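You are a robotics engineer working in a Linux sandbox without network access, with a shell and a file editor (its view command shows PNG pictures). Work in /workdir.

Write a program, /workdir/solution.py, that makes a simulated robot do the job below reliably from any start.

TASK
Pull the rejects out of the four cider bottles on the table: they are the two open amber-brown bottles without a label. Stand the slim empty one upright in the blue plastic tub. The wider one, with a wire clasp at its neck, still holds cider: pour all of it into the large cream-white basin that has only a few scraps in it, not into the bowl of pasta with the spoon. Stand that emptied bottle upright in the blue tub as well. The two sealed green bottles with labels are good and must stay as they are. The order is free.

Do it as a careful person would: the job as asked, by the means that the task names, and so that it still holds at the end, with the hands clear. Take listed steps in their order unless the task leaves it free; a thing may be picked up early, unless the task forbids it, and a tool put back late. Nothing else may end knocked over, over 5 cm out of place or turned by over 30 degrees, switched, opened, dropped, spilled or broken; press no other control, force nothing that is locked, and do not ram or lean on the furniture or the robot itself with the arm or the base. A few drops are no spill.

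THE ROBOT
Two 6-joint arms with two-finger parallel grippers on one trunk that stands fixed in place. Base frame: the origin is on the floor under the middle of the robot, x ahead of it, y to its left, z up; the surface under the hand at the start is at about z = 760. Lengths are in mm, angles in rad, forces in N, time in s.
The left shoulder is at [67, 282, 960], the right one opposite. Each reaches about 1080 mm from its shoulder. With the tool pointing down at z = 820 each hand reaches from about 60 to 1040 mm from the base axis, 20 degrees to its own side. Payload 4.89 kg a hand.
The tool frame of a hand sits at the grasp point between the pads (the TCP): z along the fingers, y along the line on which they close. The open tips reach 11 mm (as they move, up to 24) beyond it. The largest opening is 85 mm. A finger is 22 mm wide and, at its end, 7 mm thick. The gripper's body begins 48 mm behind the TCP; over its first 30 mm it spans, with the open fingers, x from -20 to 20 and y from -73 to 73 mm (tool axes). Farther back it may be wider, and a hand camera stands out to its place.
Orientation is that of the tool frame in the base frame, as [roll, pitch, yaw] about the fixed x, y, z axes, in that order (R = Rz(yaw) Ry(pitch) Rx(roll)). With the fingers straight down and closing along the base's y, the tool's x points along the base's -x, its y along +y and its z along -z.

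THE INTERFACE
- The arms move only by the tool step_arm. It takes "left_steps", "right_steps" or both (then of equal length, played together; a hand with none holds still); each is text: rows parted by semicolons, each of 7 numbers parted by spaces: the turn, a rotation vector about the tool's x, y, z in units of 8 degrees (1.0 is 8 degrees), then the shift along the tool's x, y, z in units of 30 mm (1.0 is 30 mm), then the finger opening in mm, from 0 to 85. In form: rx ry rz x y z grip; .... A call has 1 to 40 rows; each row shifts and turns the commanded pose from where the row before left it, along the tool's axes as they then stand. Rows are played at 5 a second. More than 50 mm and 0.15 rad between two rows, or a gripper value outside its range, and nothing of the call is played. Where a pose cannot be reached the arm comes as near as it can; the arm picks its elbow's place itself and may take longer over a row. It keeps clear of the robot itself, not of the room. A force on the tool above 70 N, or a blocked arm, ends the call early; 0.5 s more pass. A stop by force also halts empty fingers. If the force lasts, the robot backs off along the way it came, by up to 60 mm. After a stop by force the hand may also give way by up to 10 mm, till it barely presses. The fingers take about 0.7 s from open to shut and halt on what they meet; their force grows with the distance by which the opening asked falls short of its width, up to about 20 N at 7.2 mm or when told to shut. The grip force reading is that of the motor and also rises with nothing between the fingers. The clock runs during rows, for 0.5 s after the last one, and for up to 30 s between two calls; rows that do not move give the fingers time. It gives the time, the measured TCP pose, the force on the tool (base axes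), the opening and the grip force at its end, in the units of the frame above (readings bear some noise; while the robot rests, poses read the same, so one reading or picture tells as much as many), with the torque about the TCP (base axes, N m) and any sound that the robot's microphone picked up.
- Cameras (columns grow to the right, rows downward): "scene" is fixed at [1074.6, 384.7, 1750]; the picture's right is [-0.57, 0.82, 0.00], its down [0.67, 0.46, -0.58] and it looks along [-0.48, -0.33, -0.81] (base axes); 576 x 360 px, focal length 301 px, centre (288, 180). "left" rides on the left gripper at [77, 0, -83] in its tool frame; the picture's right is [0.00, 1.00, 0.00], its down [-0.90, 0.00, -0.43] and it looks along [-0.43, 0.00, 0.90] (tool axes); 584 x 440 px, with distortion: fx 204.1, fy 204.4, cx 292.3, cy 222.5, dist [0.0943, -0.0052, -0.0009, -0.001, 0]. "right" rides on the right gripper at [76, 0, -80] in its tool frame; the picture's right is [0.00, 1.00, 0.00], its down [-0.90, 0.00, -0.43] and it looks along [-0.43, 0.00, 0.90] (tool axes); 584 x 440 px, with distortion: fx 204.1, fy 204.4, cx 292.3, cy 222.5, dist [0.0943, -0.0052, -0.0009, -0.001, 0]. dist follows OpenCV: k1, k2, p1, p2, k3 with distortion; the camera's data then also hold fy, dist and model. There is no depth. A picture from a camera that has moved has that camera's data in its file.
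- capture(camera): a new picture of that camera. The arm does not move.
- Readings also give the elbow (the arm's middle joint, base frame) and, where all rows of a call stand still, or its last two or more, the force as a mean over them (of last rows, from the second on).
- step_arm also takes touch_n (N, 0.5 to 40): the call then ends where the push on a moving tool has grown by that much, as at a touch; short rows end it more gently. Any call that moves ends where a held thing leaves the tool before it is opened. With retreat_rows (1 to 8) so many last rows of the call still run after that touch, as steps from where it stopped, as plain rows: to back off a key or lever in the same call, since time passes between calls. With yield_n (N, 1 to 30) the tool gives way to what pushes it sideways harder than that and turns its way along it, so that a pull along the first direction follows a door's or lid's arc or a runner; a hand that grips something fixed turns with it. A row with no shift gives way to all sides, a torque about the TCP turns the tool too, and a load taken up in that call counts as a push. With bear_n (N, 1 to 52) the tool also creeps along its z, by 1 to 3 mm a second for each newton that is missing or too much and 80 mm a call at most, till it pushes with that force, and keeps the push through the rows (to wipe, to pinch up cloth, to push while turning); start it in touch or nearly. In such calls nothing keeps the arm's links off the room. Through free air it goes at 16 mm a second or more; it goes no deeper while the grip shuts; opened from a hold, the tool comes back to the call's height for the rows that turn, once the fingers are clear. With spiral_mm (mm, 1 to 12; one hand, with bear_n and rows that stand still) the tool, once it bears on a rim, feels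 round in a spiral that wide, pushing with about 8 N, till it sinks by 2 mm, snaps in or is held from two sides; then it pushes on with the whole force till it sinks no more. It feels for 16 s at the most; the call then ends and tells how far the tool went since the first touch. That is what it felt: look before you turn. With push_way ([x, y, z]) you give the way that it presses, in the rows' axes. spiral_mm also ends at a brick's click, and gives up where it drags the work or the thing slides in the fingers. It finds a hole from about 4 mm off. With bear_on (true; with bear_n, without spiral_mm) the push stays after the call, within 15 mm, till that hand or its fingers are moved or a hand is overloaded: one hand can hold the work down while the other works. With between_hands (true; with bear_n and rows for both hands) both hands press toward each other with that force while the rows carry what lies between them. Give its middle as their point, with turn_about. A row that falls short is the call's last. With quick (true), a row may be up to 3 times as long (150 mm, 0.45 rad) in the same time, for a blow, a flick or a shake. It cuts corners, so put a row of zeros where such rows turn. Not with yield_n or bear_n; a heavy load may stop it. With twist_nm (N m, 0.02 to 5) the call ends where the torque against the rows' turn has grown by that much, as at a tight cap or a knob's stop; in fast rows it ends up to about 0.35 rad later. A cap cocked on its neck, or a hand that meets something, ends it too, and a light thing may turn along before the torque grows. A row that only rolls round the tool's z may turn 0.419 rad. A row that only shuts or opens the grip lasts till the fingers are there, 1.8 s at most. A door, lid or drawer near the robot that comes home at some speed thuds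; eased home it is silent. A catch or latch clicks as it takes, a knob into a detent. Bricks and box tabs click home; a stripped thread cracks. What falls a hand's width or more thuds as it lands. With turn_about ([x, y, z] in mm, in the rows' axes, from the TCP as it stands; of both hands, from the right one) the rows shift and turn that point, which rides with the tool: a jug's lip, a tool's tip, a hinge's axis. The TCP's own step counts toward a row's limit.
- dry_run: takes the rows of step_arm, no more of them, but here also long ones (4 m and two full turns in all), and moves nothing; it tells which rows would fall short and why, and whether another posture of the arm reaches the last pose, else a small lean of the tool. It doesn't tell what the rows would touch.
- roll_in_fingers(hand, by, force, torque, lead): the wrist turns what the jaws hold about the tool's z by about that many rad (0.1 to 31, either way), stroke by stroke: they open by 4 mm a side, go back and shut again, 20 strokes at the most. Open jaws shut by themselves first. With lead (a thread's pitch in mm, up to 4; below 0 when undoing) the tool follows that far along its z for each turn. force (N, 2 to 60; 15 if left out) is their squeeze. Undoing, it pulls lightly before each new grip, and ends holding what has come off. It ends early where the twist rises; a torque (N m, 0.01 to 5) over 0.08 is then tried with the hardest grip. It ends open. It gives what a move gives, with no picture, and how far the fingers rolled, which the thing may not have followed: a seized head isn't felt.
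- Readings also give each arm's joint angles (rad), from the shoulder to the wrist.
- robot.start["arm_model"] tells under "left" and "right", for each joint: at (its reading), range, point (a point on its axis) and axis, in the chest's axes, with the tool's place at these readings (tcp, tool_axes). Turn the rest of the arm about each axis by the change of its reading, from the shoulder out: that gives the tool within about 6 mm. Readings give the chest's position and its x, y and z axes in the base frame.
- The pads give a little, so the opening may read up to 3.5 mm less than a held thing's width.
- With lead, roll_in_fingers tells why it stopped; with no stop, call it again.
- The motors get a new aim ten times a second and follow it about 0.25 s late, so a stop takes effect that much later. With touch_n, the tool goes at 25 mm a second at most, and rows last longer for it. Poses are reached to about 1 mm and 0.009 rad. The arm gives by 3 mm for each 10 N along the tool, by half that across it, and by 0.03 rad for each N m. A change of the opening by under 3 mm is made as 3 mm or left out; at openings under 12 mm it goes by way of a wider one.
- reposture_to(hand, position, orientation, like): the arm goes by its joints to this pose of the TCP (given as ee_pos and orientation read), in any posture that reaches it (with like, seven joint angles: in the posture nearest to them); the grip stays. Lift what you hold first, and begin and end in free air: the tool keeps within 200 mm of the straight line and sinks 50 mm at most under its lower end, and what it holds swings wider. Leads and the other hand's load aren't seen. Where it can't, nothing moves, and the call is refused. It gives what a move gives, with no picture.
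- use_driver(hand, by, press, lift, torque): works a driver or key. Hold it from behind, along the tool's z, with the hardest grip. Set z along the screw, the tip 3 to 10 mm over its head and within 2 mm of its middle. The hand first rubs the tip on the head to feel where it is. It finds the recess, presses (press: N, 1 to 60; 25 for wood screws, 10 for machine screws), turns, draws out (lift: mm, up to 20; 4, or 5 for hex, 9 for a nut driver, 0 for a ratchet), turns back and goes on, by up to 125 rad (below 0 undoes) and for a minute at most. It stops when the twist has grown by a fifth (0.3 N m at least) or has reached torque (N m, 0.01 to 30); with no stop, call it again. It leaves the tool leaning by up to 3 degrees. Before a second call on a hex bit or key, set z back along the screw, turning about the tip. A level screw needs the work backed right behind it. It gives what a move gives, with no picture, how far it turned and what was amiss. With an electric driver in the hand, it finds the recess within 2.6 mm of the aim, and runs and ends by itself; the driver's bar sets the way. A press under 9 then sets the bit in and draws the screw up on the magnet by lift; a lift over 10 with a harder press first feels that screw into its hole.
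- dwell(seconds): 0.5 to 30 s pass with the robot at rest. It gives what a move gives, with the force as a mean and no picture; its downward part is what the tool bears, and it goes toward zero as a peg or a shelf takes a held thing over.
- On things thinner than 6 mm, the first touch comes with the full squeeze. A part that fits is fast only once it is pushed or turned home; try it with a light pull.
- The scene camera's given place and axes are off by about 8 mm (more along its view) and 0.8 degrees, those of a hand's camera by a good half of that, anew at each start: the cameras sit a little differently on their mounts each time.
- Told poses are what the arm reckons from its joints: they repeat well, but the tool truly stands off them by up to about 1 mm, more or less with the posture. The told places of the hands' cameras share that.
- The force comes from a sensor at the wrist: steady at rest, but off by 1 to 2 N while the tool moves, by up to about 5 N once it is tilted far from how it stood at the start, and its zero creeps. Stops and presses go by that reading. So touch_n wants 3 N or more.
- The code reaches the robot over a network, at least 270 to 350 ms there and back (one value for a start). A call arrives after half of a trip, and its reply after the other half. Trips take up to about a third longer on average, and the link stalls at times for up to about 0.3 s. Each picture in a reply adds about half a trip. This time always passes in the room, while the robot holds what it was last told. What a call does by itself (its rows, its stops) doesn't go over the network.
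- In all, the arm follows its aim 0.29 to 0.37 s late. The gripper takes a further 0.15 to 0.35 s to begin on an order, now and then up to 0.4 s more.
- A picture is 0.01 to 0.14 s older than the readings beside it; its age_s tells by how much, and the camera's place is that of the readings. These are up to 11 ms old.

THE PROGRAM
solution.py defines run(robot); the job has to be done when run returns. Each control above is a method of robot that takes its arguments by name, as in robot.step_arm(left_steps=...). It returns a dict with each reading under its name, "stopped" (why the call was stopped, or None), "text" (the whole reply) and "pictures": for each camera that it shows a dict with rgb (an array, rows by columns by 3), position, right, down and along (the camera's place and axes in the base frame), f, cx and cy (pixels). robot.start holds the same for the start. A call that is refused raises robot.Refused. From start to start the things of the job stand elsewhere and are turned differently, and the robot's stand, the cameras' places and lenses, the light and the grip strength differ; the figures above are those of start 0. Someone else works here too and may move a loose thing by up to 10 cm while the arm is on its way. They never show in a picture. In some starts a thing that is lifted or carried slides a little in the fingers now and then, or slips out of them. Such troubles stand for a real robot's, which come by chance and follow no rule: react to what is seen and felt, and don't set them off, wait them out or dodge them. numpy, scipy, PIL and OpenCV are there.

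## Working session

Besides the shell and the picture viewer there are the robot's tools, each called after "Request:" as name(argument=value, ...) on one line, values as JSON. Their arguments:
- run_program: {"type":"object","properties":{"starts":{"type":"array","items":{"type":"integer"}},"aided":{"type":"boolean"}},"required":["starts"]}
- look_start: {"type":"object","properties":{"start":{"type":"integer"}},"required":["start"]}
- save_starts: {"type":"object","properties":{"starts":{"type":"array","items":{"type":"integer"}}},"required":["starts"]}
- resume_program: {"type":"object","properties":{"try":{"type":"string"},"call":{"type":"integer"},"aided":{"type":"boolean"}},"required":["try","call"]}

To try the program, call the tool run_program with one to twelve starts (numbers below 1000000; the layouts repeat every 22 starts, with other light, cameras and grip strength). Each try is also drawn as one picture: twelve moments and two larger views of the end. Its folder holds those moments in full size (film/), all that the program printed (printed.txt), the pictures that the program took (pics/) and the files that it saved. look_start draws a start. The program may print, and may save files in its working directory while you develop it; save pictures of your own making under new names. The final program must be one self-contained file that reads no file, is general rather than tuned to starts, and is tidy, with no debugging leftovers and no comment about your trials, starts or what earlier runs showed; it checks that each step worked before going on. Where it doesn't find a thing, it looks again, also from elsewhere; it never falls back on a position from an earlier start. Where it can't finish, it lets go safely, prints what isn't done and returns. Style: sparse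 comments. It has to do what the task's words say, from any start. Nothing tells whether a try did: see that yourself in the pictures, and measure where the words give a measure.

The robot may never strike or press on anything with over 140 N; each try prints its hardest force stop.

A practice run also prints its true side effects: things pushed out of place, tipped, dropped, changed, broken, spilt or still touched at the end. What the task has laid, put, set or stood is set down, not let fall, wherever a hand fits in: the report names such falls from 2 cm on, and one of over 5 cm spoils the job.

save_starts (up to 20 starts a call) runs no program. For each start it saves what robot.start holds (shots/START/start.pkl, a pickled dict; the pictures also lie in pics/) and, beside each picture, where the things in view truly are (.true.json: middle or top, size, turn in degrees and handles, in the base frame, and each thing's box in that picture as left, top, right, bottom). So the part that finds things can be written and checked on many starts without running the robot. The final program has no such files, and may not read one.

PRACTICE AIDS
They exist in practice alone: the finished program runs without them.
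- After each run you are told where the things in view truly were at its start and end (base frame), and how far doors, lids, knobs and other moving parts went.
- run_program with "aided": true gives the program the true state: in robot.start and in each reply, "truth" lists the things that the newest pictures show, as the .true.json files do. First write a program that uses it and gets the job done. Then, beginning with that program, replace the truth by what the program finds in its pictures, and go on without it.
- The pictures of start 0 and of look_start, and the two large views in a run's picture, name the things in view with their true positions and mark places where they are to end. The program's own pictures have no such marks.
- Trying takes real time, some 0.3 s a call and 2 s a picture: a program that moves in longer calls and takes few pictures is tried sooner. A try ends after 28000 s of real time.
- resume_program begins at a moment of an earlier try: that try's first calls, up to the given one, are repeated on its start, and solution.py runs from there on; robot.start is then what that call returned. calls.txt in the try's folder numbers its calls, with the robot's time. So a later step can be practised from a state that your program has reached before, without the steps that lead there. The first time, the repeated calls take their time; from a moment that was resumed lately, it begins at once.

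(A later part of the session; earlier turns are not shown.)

View /workdir/pics/z.png

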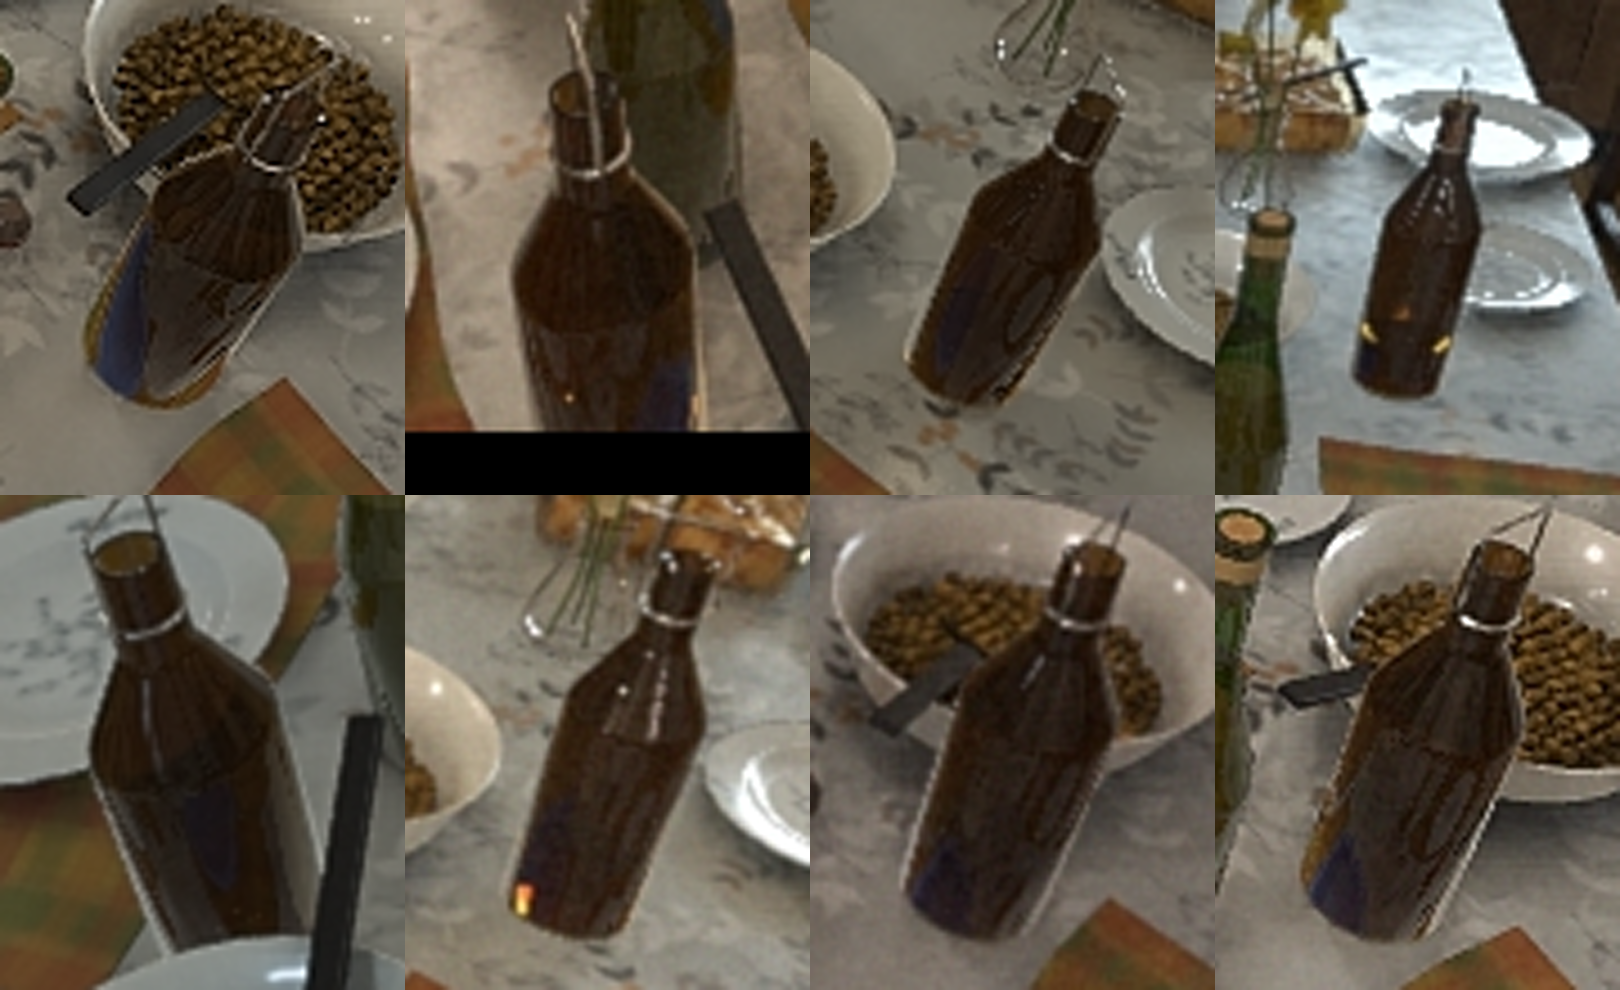

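```bash
cd /workdir && python3 - <<'E'
import json
for s in range(40):
    seen=set()
    for c in ('scene','left','right'):
        for o in json.load(open(f'shots/{s}/pics/000_{c}.true.json'))['things']:
            if o['name'] in ('table cider bottle wire bail','serving spoon','red wine glass','side plate') and o['name'] not in seen:
                seen.add(o['name']); 
                if s<22: print(s,{k:v for k,v in o.items() if k!='box'})
E
python3 - <<'E'
import cv2,numpy as np
ims=[cv2.imread(f'/workdir/shots/{s}/pics/000_left.png') for s in (1,8,10,13,14,19)]
cv2.imwrite(f'/workdir/pics/z.png',np.vstack([np.hstack(ims[0:3]),np.hstack(ims[3:6])]))
E
```

```text
5 {'name': 'table cider bottle wire bail', 'centre': [944.0, 288.0, 1013.0], 'handles': [[944.0, 288.0, 1035.0]], 'moves': 'turns', 'axis': [0.0, -1.0, 0.0], 'pivot': [944.0, 288.0, 980.0], 'now': 0.0, 'shut_open': [0.0, 105.0]}
10 {'name': 'side plate', 'centre': [614.0, 458.0, 770.0], 'size': [184.0, 184.0, 21.0], 'yaw': 123.0, 'tilt': 0, 'foot_top_z': [760.0, 781.0]}
10 {'name': 'serving spoon', 'centre': [860.0, 376.0, 825.0], 'size': [62.0, 288.0, 14.0], 'yaw': 6.0, 'tilt': 25, 'foot_top_z': [756.0, 894.0], 'handles': [[871.0, 309.0, 854.0]]}
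10 {'name': 'red wine glass', 'centre': [766.0, 666.0, 846.0], 'size': [76.0, 72.0, 172.0], 'yaw': 144.0, 'tilt': 0, 'foot_top_z': [760.0, 932.0]}
```

View /workdir/pics/z.png

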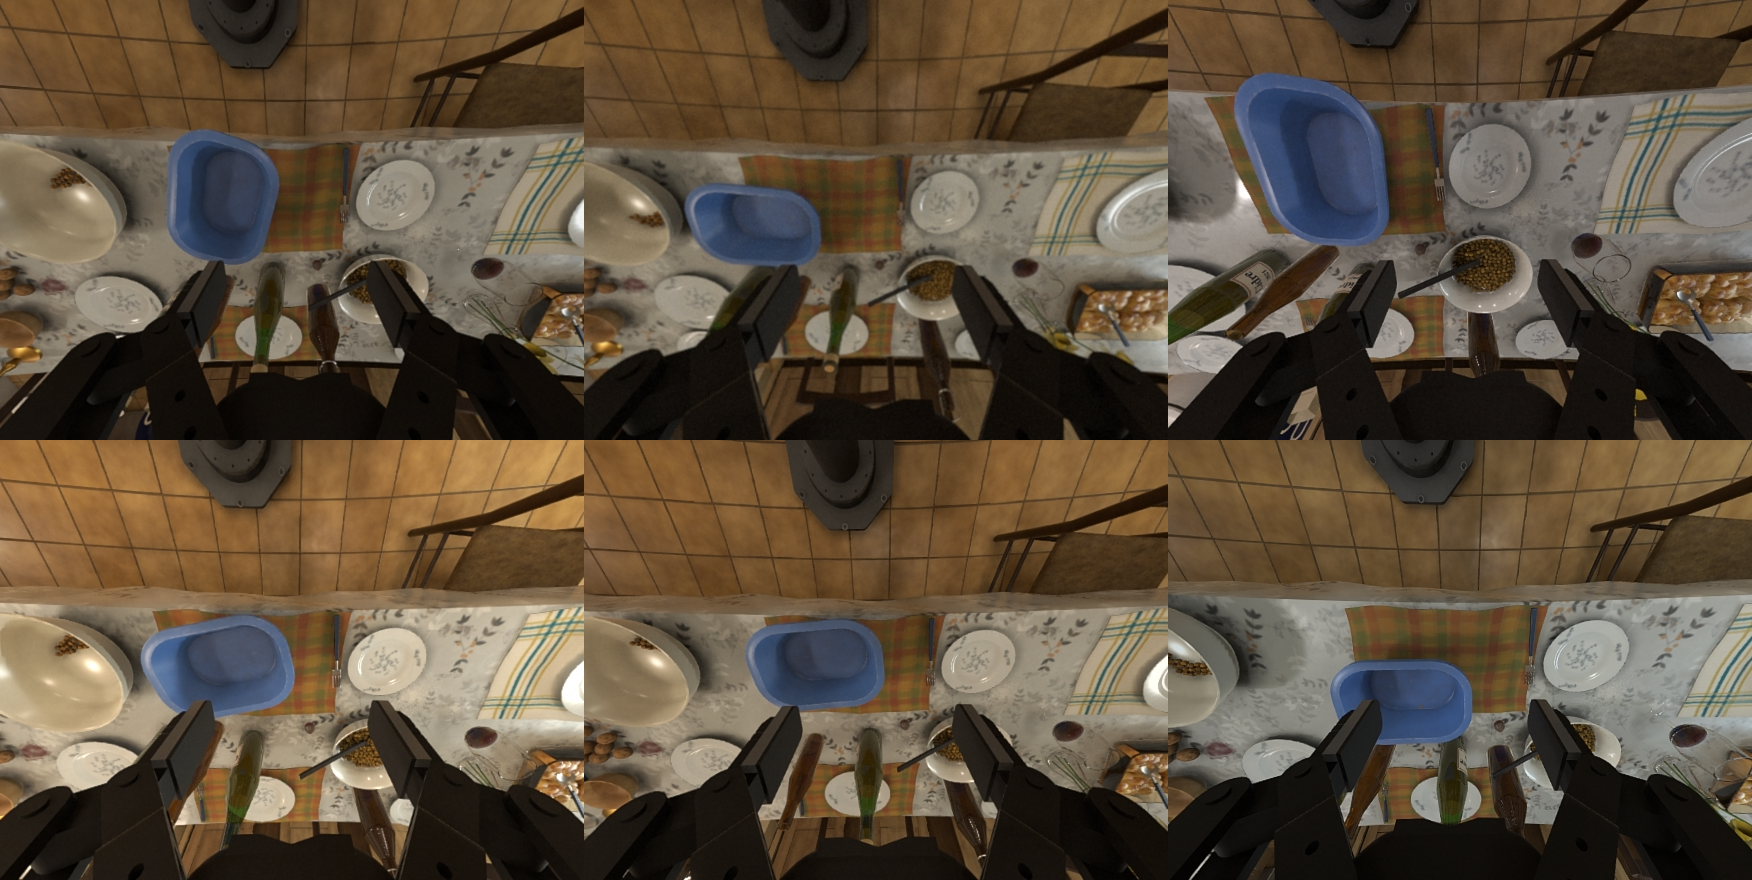

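```bash
mkdir -p /workdir/dev && cd /workdir/dev && cat > core0.py <<'E'
import time, pickle
import numpy as np
from scipy.spatial.transform import Rotation as Rot

UP = np.array([0., 0., 1.])

def unit(v):
    v = np.asarray(v, float)
    return v / np.linalg.norm(v)

def aim(yaw, pitch, roll=0.):
    """Tool frame pointing along yaw, pitched down, camera on top; degrees."""
    yaw, pitch = np.radians([yaw, pitch])
    z = np.array([np.cos(yaw) * np.cos(pitch), np.sin(yaw) * np.cos(pitch), -np.sin(pitch)])
    y = np.array([np.sin(yaw), -np.cos(yaw), 0.])
    return np.column_stack([np.cross(y, z), y, z]) @ Rot.from_rotvec([0, 0, np.radians(roll)]).as_matrix()

def ik(hand, p, R, flip=True):
    s = 1 if hand == 'left' else -1
    base = np.array([60., 420. * s, 960.])
    z = R[:, 2]
    W = p - 242 * z
    v = W - base
    phi = np.arctan2(v[1], v[0]) + s * np.arcsin(134 / np.hypot(v[0], v[1]))
    e = np.array([np.cos(phi), np.sin(phi), 0]); n = np.array([-e[1], e[0], 0])
    d = unit(np.cross(z, n)) * (-1 if flip else 1)
    w = W - 100 * d - base
    r = np.hypot(w @ e, w[2])
    c = (r * r - 425**2 - 392**2) / (2 * 425 * 392)
    if abs(c) > 1: return None
    q4 = np.arccos(c)
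    q2 = np.arctan2(w @ e, w[2]) - np.arctan2(392 * np.sin(q4), 425 + 392 * c)
    q5 = (np.arctan2(d[2], d @ e) + q2 + q4 + 1.3) % (2 * np.pi) - 1.3
    q6 = np.arctan2(z @ np.cross(n, d), -s * z @ n)
    q7 = -s * np.arctan2(np.cross(-d, R[:, 0]) @ z, -d @ R[:, 0])
    return np.array([-s * phi, q2, 0, q4, q5, q6, q7])

class Bot:
    def __init__(self, robot):
        self.robot = robot
        self.last = robot.start
        self.grip = {h: min(85., robot.start[h + '_grip_width']) for h in ('left', 'right')}
        self.shots = []
    def pose(self, h):
        return np.array(self.last[h + '_ee_pos'], float), Rot.from_euler('xyz', self.last[h + '_orientation']).as_matrix()
    def rows(self, h, poses, grip):
        p, R = self.pose(h)
        out = []
        for p1, R1 in poses:
            rv = Rot.from_matrix(R.T @ R1).as_rotvec() / np.radians(8)
            out.append(' '.join('%.4f' % x for x in [*rv, *(R.T @ (p1 - p) / 30), grip]))
            p, R = p1, R1
        return '; '.join(out)
    def play(self, h, poses, grip=None, **kw):
        if grip is not None: self.grip[h] = grip
        for i in range(0, len(poses), 40):
            t = time.time()
            self.last = self.robot.step_arm(**{h + '_steps': self.rows(h, poses[i:i + 40], self.grip[h])}, **kw)
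            p, R = self.pose(h); p1, R1 = poses[min(i + 39, len(poses) - 1)]
            print('t=%.1f rows %d real %.1f err' % (self.last['time'], len(poses[i:i+40]), time.time() - t), (p - p1).round(1), np.degrees(Rot.from_matrix(R @ R1.T).as_rotvec()).round(2), 'F', self.last[h + '_ft_force'], self.last[h + '_ft_torque'], 'w', self.last[h + '_grip_width'], self.last[h + '_finger_force'], self.last['stopped'], list(self.last.get('pictures', {})))
            if self.last['stopped']: break
        return self.last
    def line(self, a, b, step=40, turn=0.12):
        (p0, R0), (p1, R1) = a, b
        rv = Rot.from_matrix(R0.T @ R1).as_rotvec()
        n = int(max(np.linalg.norm(p1 - p0) / step, np.linalg.norm(rv) / turn) * 1.2) + 2
        u = np.arange(1, n + 1) / n
        u = 0.6 * u + 0.4 * u * u * (3 - 2 * u)
        return [(p0 + (p1 - p0) * t, R0 @ Rot.from_rotvec(rv * t).as_matrix()) for t in u]
    def go(self, h, p, R, grip=None, step=40, turn=0.12, **kw):
        return self.play(h, self.line(self.pose(h), (np.array(p, float), R), step, turn), grip, **kw)
    def look(self, cam, tag=''):
        t = time.time()
        self.last = r = self.robot.capture(camera=cam)
        print('capture', cam, tag, 'real %.1f' % (time.time() - t), r['time'])
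        self.shots.append(dict(tag=tag, cam=cam, pic=r['pictures'][cam], reply={k: v for k, v in r.items() if k != 'pictures'}))
        return r['pictures'][cam]
    def flip(self, h, p, R):
        q = ik(h, np.array(p, float), R)
        print('like', q.round(2))
        t = time.time()
        self.last = self.robot.reposture_to(hand=h, position=[float(x) for x in p], orientation=[float(x) for x in Rot.from_matrix(R).as_euler('xyz')], like=[float(x) for x in q])
        print('real', time.time() - t, self.last['text'])
    def save(self):
        pickle.dump(self.shots, open('shots.pkl', 'wb'))
E
cat > e1.py <<'E'

def run(robot):
    import os
    print(os.getcwd(), os.listdir('.'))
    b = Bot(robot)
    for h in ('left', 'right'):
        print(ik(h, *b.pose(h), flip=False).round(3), robot.start[h + '_joint angles'])
    for h, s in (('left', 1), ('right', -1)):
        for p, R in (((560, 280 * s, 1250), aim(0, 45)), ((600, 280 * s, 1250), aim(0, 20)), ((500, 200 * s, 1300), aim(-30 * s, 10))):
            try:
                b.flip(h, p, R); break
            except robot.Refused as e:
                print('refused', e)
    b.look('left'); b.look('right'); b.look('scene')
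    b.go('left', (650, 300, 1200), aim(-15, 30, 20))
    print(b.last['text'])
    print(b.last.keys())
    b.look('left')
    b.go('left', (700, 300, 1100), aim(0, 10, 0))
    b.look('left')
    b.save()
E
cat core0.py e1.py > ../solution.py
```

```text
(no output)
```

Request:
run_program(starts=[0], aided=true)

```text
start 0: the program crashed; ended at 10 s after 3 calls; force stops 0; side effects: none; picture: runs/003_start0/film.png
truly, at the start (base frame, mm): empty bottle middle [913.0, 71.0, 879.0], turned 111.0 degrees; washing up bowl middle [619.0, 110.0, 807.0], turned 61.0 degrees; table cider bottle middle [944.0, 338.0, 885.0], turned -90.0 degrees; pomace basin middle [588.0, -270.0, 811.0], turned 177.0 degrees; cider bottle middle [847.0, 201.0, 908.0], turned 77.0 degrees; cider bottle middle [846.0, -48.0, 908.0], turned 114.0 degrees
truly, at the end (base frame, mm): empty bottle middle [913.0, 71.0, 879.0], turned 111.0 degrees; washing up bowl middle [619.0, 110.0, 807.0], turned 61.0 degrees; table cider bottle middle [944.0, 338.0, 885.0], turned -90.0 degrees; pomace basin middle [588.0, -270.0, 811.0], turned 177.0 degrees; cider bottle middle [847.0, 201.0, 908.0], turned 77.0 degrees; cider bottle middle [846.0, -48.0, 908.0], turned 114.0 degrees
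/workdir/runs/003_start0 ['.link', 'solution.py', 'printed.txt', 'pics']
[-0.053 -0.184  0.     1.496  1.314  1.571 -0.053] [-0.052, -0.183, 0.0, 1.496, 1.314, 1.571, -0.052]
[0.221 0.051 0.    1.501 1.553 1.57  0.221] [0.22, 0.052, 0.0, 1.501, 1.552, 1.571, 0.222]
like [ 0.02  0.06  0.    1.23 -1.06 -1.58  0.01]
real 9.130199432373047 time: 4.7
left_ee_pos: [560.3, 279.9, 1249.3]
left_orientation: [-3.138, -0.787, -0.002]
left_ft_force: [1.0, -0.5, 1.6]
left_ft_torque: [0.09, 0.24, 0.1]
left_grip_width: 85.1
left_finger_force: 0.0
left_joint angles: [0.019, 0.059, 0.0, 1.236, -1.059, -1.587, 0.012]
left_elbow: [85.0, 412.9, 1384.0]
right_ee_pos: [532.1, -176.6, 1149.6]
right_orientation: [-3.142, 0.0, -3.142]
right_ft_force: [0.1, -0.4, -0.9]
right_ft_torque: [0.06, 0.01, 0.02]
right_grip_width: 85.1
right_finger_force: 0.1
right_joint angles: [0.22, 0.052, 0.0, 1.501, 1.552, 1.571, 0.222]
right_elbow: [80.0, -407.9, 1384.1]
chest position: [0.0, -0.0, 959.9]
chest axes: [[1.0, 0.0, -0.0001], [0.0, 1.0, 0.0], [0.0001, 0.0, 1.0]]
like [ 0.02  0.06  0.    1.23 -1.06 -1.58  0.01]
real 9.525551795959473 time: 9.4
left_ee_pos: [559.9, 280.1, 1250.3]
left_orientation: [-3.138, -0.787, -0.002]
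left_ft_force: [0.8, -0.4, 1.1]
left_ft_torque: [0.1, 0.18, 0.09]
left_grip_width: 85.1
left_finger_force: 0.2
left_joint angles: [0.019, 0.058, 0.0, 1.234, -1.061, -1.587, 0.012]
left_elbow: [85.0, 412.9, 1384.0]
right_ee_pos: [560.1, -280.4, 1250.0]
right_orientation: [-3.136, -0.784, 0.0]
right_ft_force: [2.6, -1.1, 0.5]
right_ft_torque: [0.16, 0.19, 0.15]
right_grip_width: 85.1
right_finger_force: 0.0
right_joint angles: [0.014, 0.059, 0.0, 1.232, -1.066, -1.576, 0.009]
right_elbow: [85.0, -413.1, 1383.9]
chest position: [-0.2, -0.0, 959.9]
chest axes: [[1.0, 0.0, 0.0], [0.0, 1.0, 0.0], [0.0, 0.0, 1.0]]
Traceback (most recent call last):
  File "solution.py", line 99, in run
    b.look('left'); b.look('right'); b.look('scene')
    ~~~~~~^^^^^^^^
  File "solution.py", line 75, in look
    print('capture', cam, tag, 'real %.1f' % (time.time() - t), r['time'])
                                                                ~^^^^^^^^
KeyError: 'time'
```

```bash
cd /workdir; ls; find . -newer solution.py -type f | head -40
```

```text
dev
pics
runs
shots
show.py
solution.py
start0
./runs/003_start0/solution.py
./runs/003_start0/printed.txt
```

```bash
cd /workdir/dev && python3 - <<'E'
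s=open('core0.py').read()
s=s.replace("self.last = r = self.robot.capture(camera=cam)","r = self.robot.capture(camera=cam)")
s=s.replace("(time.time() - t), r['time'])","(time.time() - t), list(r))")
s=s.replace("reply={k: v for k, v in r.items() if k != 'pictures'})","reply={k: v for k, v in self.last.items() if k != 'pictures'}, truth=r.get('truth'))")
s=s.replace("time.time() - t, self.last['text'])","time.time() - t, self.last[h + '_joint angles'])")
open('core0.py','w').write(s)
E
cat core0.py e1.py > ../solution.py
```

```text
(no output)
```

Request:
run_program(starts=[0], aided=true)

```text
start 0: the program ran to its end; ended at 17 s after 9 calls; force stops 0; side effects: none; picture: runs/004_start0/film.png
truly, at the start (base frame, mm): empty bottle middle [913.0, 71.0, 879.0], turned 111.0 degrees; washing up bowl middle [619.0, 110.0, 807.0], turned 61.0 degrees; table cider bottle middle [944.0, 338.0, 885.0], turned -90.0 degrees; pomace basin middle [588.0, -270.0, 811.0], turned 177.0 degrees; cider bottle middle [847.0, 201.0, 908.0], turned 77.0 degrees; cider bottle middle [846.0, -48.0, 908.0], turned 114.0 degrees
truly, at the end (base frame, mm): empty bottle middle [913.0, 71.0, 879.0], turned 111.0 degrees; washing up bowl middle [619.0, 110.0, 807.0], turned 61.0 degrees; table cider bottle middle [944.0, 338.0, 885.0], turned -90.0 degrees; pomace basin middle [588.0, -270.0, 811.0], turned 177.0 degrees; cider bottle middle [847.0, 201.0, 908.0], turned 77.0 degrees; cider bottle middle [846.0, -48.0, 908.0], turned 114.0 degrees; table cider bottle wire bail middle [944.0, 338.0, 1013.0], turned to 0.0 degrees (shut 0.0, open 105.0); serving spoon middle [860.0, 426.0, 825.0], turned 6.0 degrees; table cider bottle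 stopper middle [830.0, 330.0, 771.0], turned -90.0 degrees; table fork middle [591.0, 388.0, 768.0], turned -85.0 degrees; check place mat middle [636.0, 184.0, 761.0], its own corners [[489.0, 413.0, 762.0], [491.0, -29.0, 762.0], [777.0, -39.0, 763.0], [775.0, 403.0, 762.0]], 100% lying open; side plate middle [614.0, 508.0, 770.0], turned 123.0 degrees; pasta bowl middle [872.0, 502.0, 798.0], turned -90.0 degrees
truly, parts that move: table cider bottle wire bail turns from 0 (shut) to 105 (open) degrees: 0 at the start, 0 to 0 on the way, 0 at the end
/workdir/runs/004_start0 ['.link', 'solution.py', 'printed.txt', 'pics']
[-0.053 -0.184  0.     1.496  1.314  1.571 -0.053] [-0.052, -0.183, 0.0, 1.496, 1.314, 1.571, -0.052]
[0.221 0.051 0.    1.501 1.553 1.57  0.221] [0.22, 0.052, 0.0, 1.501, 1.552, 1.571, 0.222]
like [ 0.02  0.06  0.    1.23 -1.06 -1.58  0.01]
real 10.113326072692871 [0.019, 0.059, 0.0, 1.236, -1.059, -1.587, 0.012]
like [ 0.02  0.06  0.    1.23 -1.06 -1.58  0.01]
real 9.591992616653442 [0.017, 0.061, 0.0, 1.232, -1.066, -1.583, 0.016]
capture left  real 2.5 ['stopped', 'text', 'taken', 'truth', 'pictures']
capture right  real 2.4 ['stopped', 'text', 'taken', 'truth', 'pictures']
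capture scene  real 1.7 ['stopped', 'text', 'taken', 'truth', 'pictures']
t=13.6 rows 8 real 5.4 err [-0.2  0.1 -0.3] [-0.15 -0.03  0.13] F [1.2, -0.8, 1.1] [0.14, 0.21, 0.09] w 85.1 0.1 None []
time: 13.6
left_ee_pos: [649.8, 300.1, 1199.7]
left_orientation: [-2.609, -0.953, -0.887]
left_ft_force: [1.2, -0.8, 1.1]
left_ft_torque: [0.14, 0.21, 0.09]
left_grip_width: 85.1
left_finger_force: 0.1
left_joint angles: [-0.18, 0.073, 0.0, 1.443, -0.621, -1.192, -0.578]
left_elbow: [92.0, 419.2, 1383.9]
right_ee_pos: [560.0, -280.0, 1249.8]
right_orientation: [-3.138, -0.784, -0.005]
right_ft_force: [2.8, -0.6, 0.7]
right_ft_torque: [0.12, 0.23, 0.11]
right_grip_width: 85.1
right_finger_force: 0.0
right_joint angles: [0.019, 0.059, 0.0, 1.232, -1.065, -1.585, 0.017]
right_elbow: [85.0, -412.9, 1383.9]
left joints allow a turn about the tool's z of: [2.443, -3.491]
chest position: [-0.1, 0.1, 959.9]
chest axes: [[1.0, 0.0, 0.0], [0.0, 1.0, -0.0001], [0.0, 0.0001, 1.0]]
dict_keys(['stopped', 'text', 'time', 'left_ee_pos', 'left_orientation', 'left_ft_force', 'left_ft_torque', 'left_grip_width', 'left_finger_force', 'left_joint angles', 'left_elbow', 'right_ee_pos', 'right_orientation', 'right_ft_force', 'right_ft_torque', 'right_grip_width', 'right_finger_force', 'right_joint angles', 'right_elbow', "left joints allow a turn about the tool's z of", 'chest position', 'chest axes', 'truth', 'pictures'])
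capture left  real 1.8 ['stopped', 'text', 'taken', 'truth', 'pictures']
t=16.7 rows 8 real 5.6 err [-0.1 -0.5  0.5] [ 0.    0.19 -0.21] F [2.3, -0.6, 2.3] [0.12, 0.34, 0.13] w 85.1 0.0 None []
capture left  real 2.5 ['stopped', 'text', 'taken', 'truth', 'pictures']
```

```bash
cd /workdir; find . -newer solution.py -type f | head -40
```

```text
./runs/004_start0/solution.py
./runs/004_start0/printed.txt
./runs/004_start0/shots.pkl
```

```bash
cd /workdir; ls -R runs/004_start0; cat runs/004_start0/calls.txt; cat > dev/sheet.py <<'E'
import sys,pickle,cv2,numpy as np
def sheet(ims,cols=3,out='/workdir/pics/z.png',scale=1):
    H=max(i.shape[0] for i in ims);W=max(i.shape[1] for i in ims)
    ims=[cv2.copyMakeBorder(i,0,H-i.shape[0],0,W-i.shape[1],0) for i in ims]
    while len(ims)%cols: ims.append(np.zeros_like(ims[0]))
    im=np.vstack([np.hstack(ims[i:i+cols]) for i in range(0,len(ims),cols)])
    if scale!=1: im=cv2.resize(im,None,fx=scale,fy=scale,interpolation=cv2.INTER_CUBIC if scale>1 else cv2.INTER_AREA)
    cv2.imwrite(out,im)
if __name__=='__main__':
    S=pickle.load(open(f'/workdir/runs/{sys.argv[1]}/shots.pkl','rb'))
    idx=[int(a) for a in sys.argv[2:]] or range(len(S))
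    ims=[]
    for i in idx:
        im=S[i]['pic']['rgb'][:,:,::-1].copy(); cv2.putText(im,f"{i} {S[i]['cam']} {S[i]['tag']}",(5,20),0,0.6,(0,255,255),2); ims.append(im)
    sheet(ims)
E
python3 dev/sheet.py 004_start0; python3 - <<'E'
import pickle
S=pickle.load(open('/workdir/runs/004_start0/shots.pkl','rb'))
for o in S[-1]['truth']: print(o)
E
```

```text
runs/004_start0:
calls.txt
film
film.png
pics
printed.txt
shots.pkl
solution.py

runs/004_start0/film:
00_0s.png
01_0s.png
02_9s.png
03_9s.png
04_9s.png
05_11s.png
06_11s.png
07_17s.png
08_17s.png
09_17s.png
10_17s.png
11_17s.png

runs/004_start0/pics:
000_left.json
000_left.png
000_right.json
000_right.png
000_scene.json
000_scene.png
004_left.json
004_left.png
005_right.json
005_right.png
006_scene.json
006_scene.png
008_left.json
008_left.png
011_left.json
011_left.png
1 4.7 s reposture_to
2 9.4 s reposture_to
3 9.7 s capture
4 10.3 s capture
5 10.8 s capture
6 13.6 s step_arm
7 13.8 s capture
8 16.7 s step_arm
9 17.0 s capture
{'name': 'empty bottle', 'centre': [913.0, 71.0, 879.0], 'size': [60.0, 60.0, 238.0], 'yaw': 111.0, 'tilt': 0, 'foot_top_z': [760.0, 998.0]}
{'name': 'washing up bowl', 'centre': [619.0, 110.0, 807.0], 'size': [300.0, 220.0, 90.0], 'yaw': 61.0, 'tilt': 0, 'foot_top_z': [762.0, 852.0]}
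{'name': 'table cider bottle', 'centre': [944.0, 338.0, 885.0], 'size': [80.0, 80.0, 250.0], 'yaw': -90.0, 'tilt': 0, 'foot_top_z': [760.0, 1010.0]}
{'name': 'pomace basin', 'centre': [588.0, -270.0, 811.0], 'size': [260.0, 260.0, 101.0], 'yaw': 177.0, 'tilt': 0, 'foot_top_z': [760.0, 861.0]}
{'name': 'cider bottle', 'centre': [847.0, 201.0, 908.0], 'size': [76.0, 76.0, 296.0], 'yaw': 77.0, 'tilt': 0, 'foot_top_z': [760.0, 1056.0]}
{'name': 'cider bottle', 'centre': [846.0, -48.0, 908.0], 'size': [76.0, 76.0, 296.0], 'yaw': 114.0, 'tilt': 0, 'foot_top_z': [760.0, 1056.0]}
{'name': 'table cider bottle wire bail', 'centre': [944.0, 338.0, 1013.0], 'handles': [[944.0, 338.0, 1035.0]], 'moves': 'turns', 'axis': [0.0, -1.0, 0.0], 'pivot': [944.0, 338.0, 980.0], 'now': 0.0, 'shut_open': [0.0, 105.0]}
{'name': 'serving spoon', 'centre': [860.0, 426.0, 825.0], 'size': [62.0, 288.0, 14.0], 'yaw': 6.0, 'tilt': 25, 'foot_top_z': [756.0, 894.0], 'handles': [[871.0, 359.0, 854.0]]}
{'name': 'table cider bottle stopper', 'centre': [830.0, 330.0, 771.0], 'size': [30.0, 30.0, 22.0], 'yaw': -90.0, 'tilt': 0, 'foot_top_z': [760.0, 782.0]}
{'name': 'table fork', 'centre': [591.0, 388.0, 768.0], 'size': [22.0, 195.0, 8.0], 'yaw': -85.0, 'tilt': 0, 'foot_top_z': [764.0, 772.0], 'handles': [[551.0, 385.0, 768.0]]}
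{'name': 'check place mat', 'centre': [636.0, 184.0, 761.0], 'corners': [[777.0, -39.0, 763.0], [775.0, 403.0, 762.0], [489.0, 413.0, 762.0], [491.0, -29.0, 762.0]], 'top_z': 765.0, 'own_corners': [[489.0, 413.0, 762.0], [491.0, -29.0, 762.0], [777.0, -39.0, 763.0], [775.0, 403.0, 762.0]], 'lies_open': 1.0}
{'name': 'side plate', 'centre': [614.0, 508.0, 770.0], 'size': [184.0, 184.0, 21.0], 'yaw': 123.0, 'tilt': 0, 'foot_top_z': [760.0, 781.0]}
{'name': 'pasta bowl', 'centre': [872.0, 502.0, 798.0], 'size': [240.0, 240.0, 77.0], 'yaw': -90.0, 'tilt': 0, 'foot_top_z': [760.0, 837.0]}
```

View /workdir/pics/z.png

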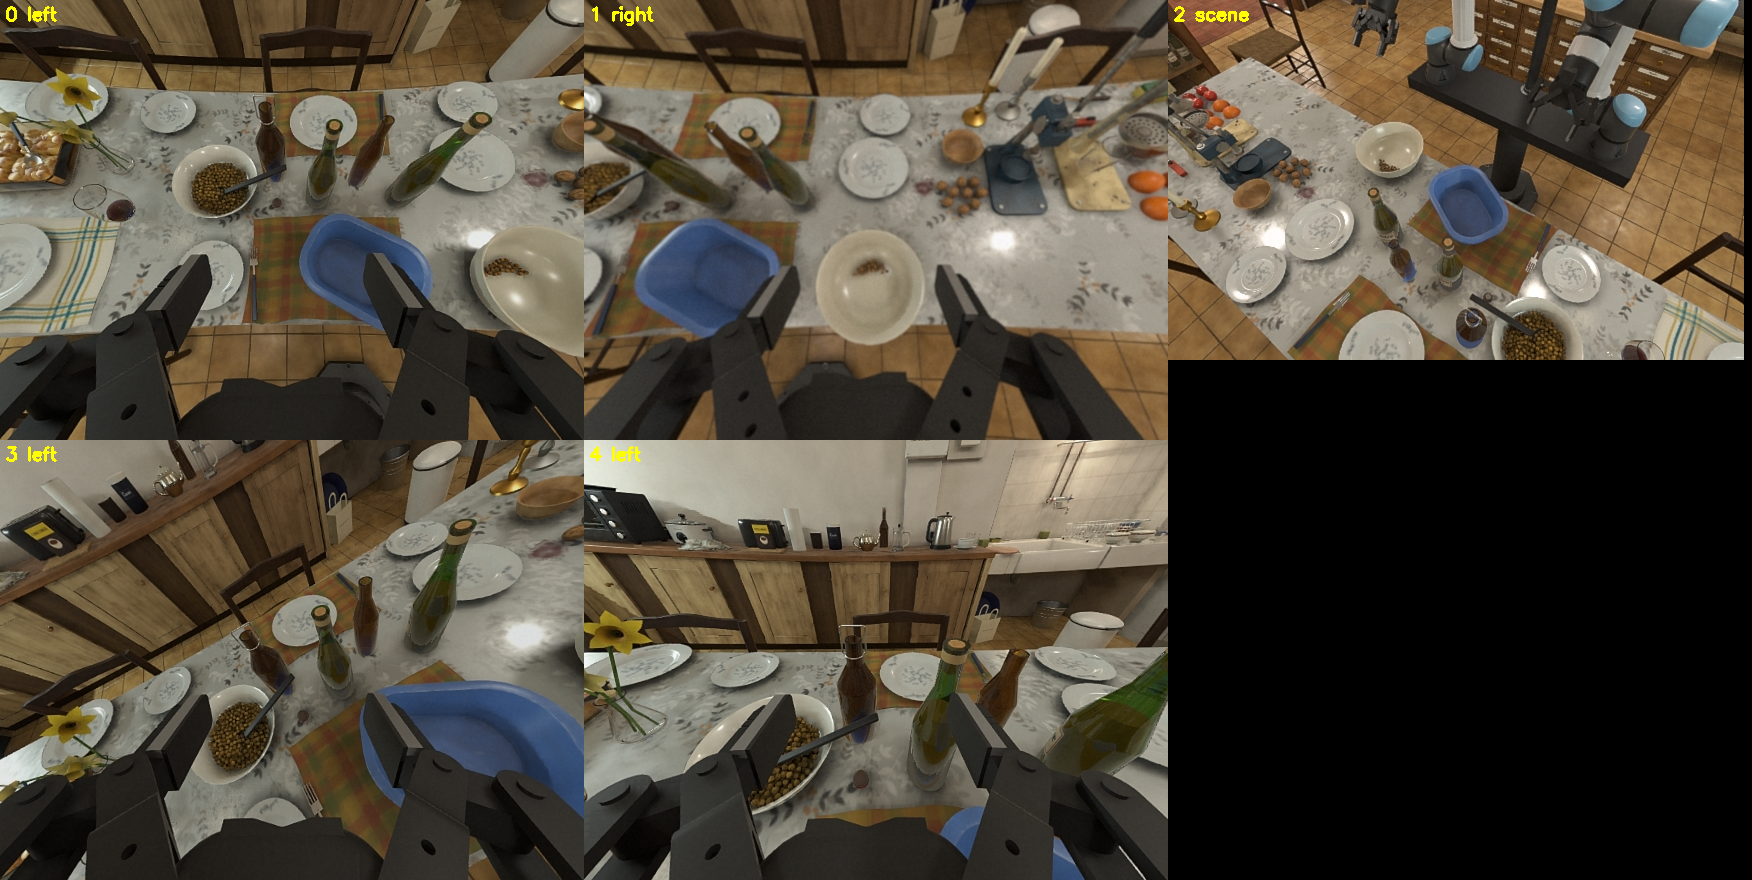

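```bash
cd /workdir/dev && cat > e2.py <<'E'

def rotv(a, deg): return Rot.from_rotvec(unit(a) * np.radians(deg)).as_matrix()

def run(robot):
    b = Bot(robot)
    T = {o['name']: o for o in robot.start['truth']}
    F = np.array(T['table cider bottle']['centre'][:2] + [0.]); E = np.array(T['empty bottle']['centre'][:2] + [0.])
    B = np.array(T['pomace basin']['centre'][:2] + [0.]); tub = T['washing up bowl']
    b.flip('left', (560, 280, 1250), aim(0, 45))
    b.flip('right', (560, -280, 1250), aim(0, 45))
    try:
        b.look('left', 's0'); b.look('right', 's0')
        b.go('right', (500, -700, 1200), aim(60, 20))
        b.go('left', (640, 0, 1230), aim(0, 40)); b.look('left', 's1')
        b.go('left', (700, 150, 1230), aim(0, 35, 50)); b.look('left', 's2')
        b.go('left', (750, 450, 1200), aim(-25, 30, -40)); b.look('left', 's3')
        b.go('left', (760, 338, 1000), aim(0, 0)); b.look('left', 'c0')
        b.go('left', (800, 338, 940), aim(0, -5)); b.look('left', 'c1')
        R = aim(0, 15)
        b.go('left', F + (-80, 0, 1000), R); b.look('left', 'c2')
        b.go('left', F + (0, 0, 990), R); b.look('left', 'c3')
        b.go('left', F + (0, 0, 955), R); b.look('left', 'c4')
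        b.play('left', b.line(b.pose('left'), (F + (0, 0, 912), R), 5), touch_n=5); b.look('left', 'down'); b.look('scene', 'down')
        print(b.last['text'])
        if b.last['stopped']: return
        b.play('left', [b.pose('left')], grip=0)
        b.play('left', [b.pose('left')] * 3)
        print(b.last['text'])
        b.look('left', 'shut')
        b.go('left', F + (0, 0, 950), R, step=8); b.play('left', [b.pose('left')] * 3)
        b.look('left', 'lifted')
        b.go('left', F + (0, 0, 1090), R, step=20)
        b.go('left', (700, 338, 1090), R, step=25)
        yaw = np.degrees(np.arctan2(B[1] - 420, B[0] - 60)) - 5
        a = np.array([np.cos(np.radians(yaw)), np.sin(np.radians(yaw)), 0]); m = np.cross(UP, a)
        R0 = aim(yaw, 15)
        def at(th):
            Q = rotv(a, -th)
            z = np.interp(th, [0, 60, 75, 90, 120, 140], [1150, 995, 980, 960, 920, 915])
            mouth = B - m * np.interp(th, [0, 55], [100, 30]) + UP * z
            return mouth - Q @ UP * 98, Q @ R0
        for th in (0, 60, 90, 140): print(th, ik('left', *at(th)))
        b.go('left', *at(0), step=25, turn=0.06)
        b.play('left', [b.pose('left')] * 3)
        b.look('left', 'p0')
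        th = 0
        for nxt, d in ((50, 4), (65, 1.5), (75, 1.5), (85, 1.5), (95, 1.5), (105, 1.5), (120, 2), (140, 2)):
            b.play('left', [at(t) for t in np.linspace(th, nxt, int((nxt - th) / d) + 1)[1:]] + [at(nxt)] * 3)
            th = nxt
            if nxt > 50: b.look('right', 'p%d' % th)
        for i in range(3): b.play('left', [at(140)] * 6)
        b.look('left', 'p140'); b.look('scene', 'p140')
        b.play('left', [at(t) for t in np.linspace(140, 0, 30)[1:]] + [at(0)] * 3)
        b.look('left', 'back'); b.look('right', 'back')
        ty = np.radians(tub['yaw']); u = np.array([np.cos(ty), np.sin(ty), 0]) * np.sign(np.sin(ty))
        spot = np.array(tub['centre'][:2] + [0.]) + 55 * u
        R = aim(-25, 15)
        b.go('left', spot + UP * 1060, R); b.look('left', 'overtub')
        b.go('left', spot + UP * 945, R, step=20)
        b.play('left', b.line(b.pose('left'), (spot + UP * 905, R), 3), touch_n=4)
        print(b.last['text'])
        b.play('left', [b.pose('left')] * 3)
        b.play('left', [b.pose('left')], grip=85)
        b.look('left', 'open')
        b.go('left', b.pose('left')[0] + UP * 40, R, step=8)
        b.go('left', spot + UP * 1120, R, step=25)
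        b.go('left', (520, 300, 1250), aim(-30, 45)); b.look('left', 'end'); b.look('scene', 'end')
    finally:
        b.save()
E
cat core0.py e2.py > ../solution.py
```

```text
(no output)
```

Request:
run_program(starts=[0], aided=true)

```text
start 0: the program ran to its end; ended at 136 s after 70 calls; force stops 0; side effects: none; picture: runs/005_start0/film.png
truly, at the start (base frame, mm): empty bottle middle [913.0, 71.0, 879.0], turned 111.0 degrees; washing up bowl middle [619.0, 110.0, 807.0], turned 61.0 degrees; table cider bottle middle [944.0, 338.0, 885.0], turned -90.0 degrees; pomace basin middle [588.0, -270.0, 811.0], turned 177.0 degrees; cider bottle middle [847.0, 201.0, 908.0], turned 77.0 degrees; cider bottle middle [846.0, -48.0, 908.0], turned 114.0 degrees
truly, at the end (base frame, mm): empty bottle middle [913.0, 71.0, 879.0], turned 111.0 degrees; washing up bowl middle [619.0, 110.0, 807.0], turned 61.0 degrees; table cider bottle middle [645.0, 158.0, 891.0], turned -114.0 degrees; pomace basin middle [603.0, -256.0, 811.0], turned 174.0 degrees; cider bottle middle [847.0, 201.0, 908.0], turned 77.0 degrees; cider bottle middle [846.0, -48.0, 908.0], turned 114.0 degrees; table cider bottle wire bail middle [646.0, 158.0, 1019.0], turned to 0.0 degrees (shut 0.0, open 105.0)
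truly, parts that move: table cider bottle wire bail turns from 0 (shut) to 105 (open) degrees: 0 at the start, 0 to 0 on the way, 0 at the end
', 'taken', 'truth', 'pictures']
capture right back real 3.3 ['stopped', 'text', 'taken', 'truth', 'pictures']
t=116.5 rows 17 real 18.6 err [ 0.5 -0.2 -1.3] [-0.05  0.02 -0.18] F [3.1, -1.1, -4.3] [0.17, 0.16, -0.02] w 79.6 19.4 None []
capture left overtub real 3.0 ['stopped', 'text', 'taken', 'truth', 'pictures']
t=119.5 rows 8 real 9.7 err [-0.1  0.4  0.2] [-0.05  0.02 -0.18] F [2.8, -0.5, -3.6] [0.19, 0.25, -0.06] w 79.6 20.3 None []
t=123.0 rows 18 real 17.0 err [-0.3 -0.4 13.8] [-0.02  0.01  0.27] F [2.6, -0.8, -2.1] [0.2, 0.21, -0.04] w 79.6 19.9 stopped in row 14 (left hand): the force on the tool changed by as much as was asked; the commanded pose now lies on the row's line, as far along as the tool got []
time: 123.0
left_ee_pos: [645.4, 157.7, 918.8]
left_orientation: [3.14, -1.309, -0.43]
left_ft_force: [2.6, -0.8, -2.1]
left_ft_torque: [0.2, 0.21, -0.04]
left_grip_width: 79.6
left_finger_force: 19.9
left_joint angles: [0.08, 0.339, 0.0, 2.039, 0.529, -1.232, -0.094]
left_elbow: [200.1, 401.9, 1361.1]
right_ee_pos: [538.1, -434.4, 1231.3]
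right_orientation: [-3.054, -0.945, 0.309]
right_ft_force: [3.4, 1.3, 1.3]
right_ft_torque: [-0.14, 0.32, 0.03]
right_grip_width: 85.1
right_finger_force: 0.1
right_joint angles: [-0.747, -0.047, 0.0, 1.525, -1.161, -0.73, -0.873]
right_elbow: [50.0, -401.0, 1385.0]
left joints allow a turn about the tool's z of: [2.967, -3.142]
chest position: [0.0, -0.0, 959.9]
chest axes: [[1.0, 0.0, -0.0001], [0.0, 1.0, 0.0], [0.0001, 0.0, 1.0]]
stopped in row 14 (left hand): the force on the tool changed by as much as was asked; the commanded pose now lies on the row's line, as far along as the tool got
t=124.6 rows 3 real 4.9 err [0.  0.  0.2] [0. 0. 0.] F [2.8, -0.6, -2.7] [0.19, 0.19, -0.06] w 79.6 19.5 None []
t=126.0 rows 1 real 4.2 err [ 0.3 -0.1  0. ] [-0.   -0.   -0.06] F [2.5, 0.0, 0.9] [0.14, 0.16, -0.09] w 85.1 0.0 None []
capture left open real 3.5 ['stopped', 'text', 'taken', 'truth', 'pictures']
t=129.1 rows 8 real 7.0 err [ 0.1  0.5 -0.4] [-0.02  0.01  0.27] F [2.3, -0.2, 0.4] [0.13, 0.12, -0.09] w 85.1 0.0 None []
t=131.8 rows 9 real 7.7 err [ 0.  -0.7 -0.2] [ 0.03  0.11 -0.18] F [2.6, -0.3, 0.0] [0.11, 0.08, -0.1] w 85.1 0.0 None []
t=134.5 rows 8 real 7.3 err [ 5.6 -6.6 -7.1] [-0.69 -1.56  0.17] F [1.4, -0.4, -0.1] [0.1, 0.11, -0.01] w 85.1 0.2 None []
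capture left end real 3.1 ['stopped', 'text', 'taken', 'truth', 'pictures']
capture scene end real 2.1 ['stopped', 'text', 'taken', 'truth', 'pictures']
```

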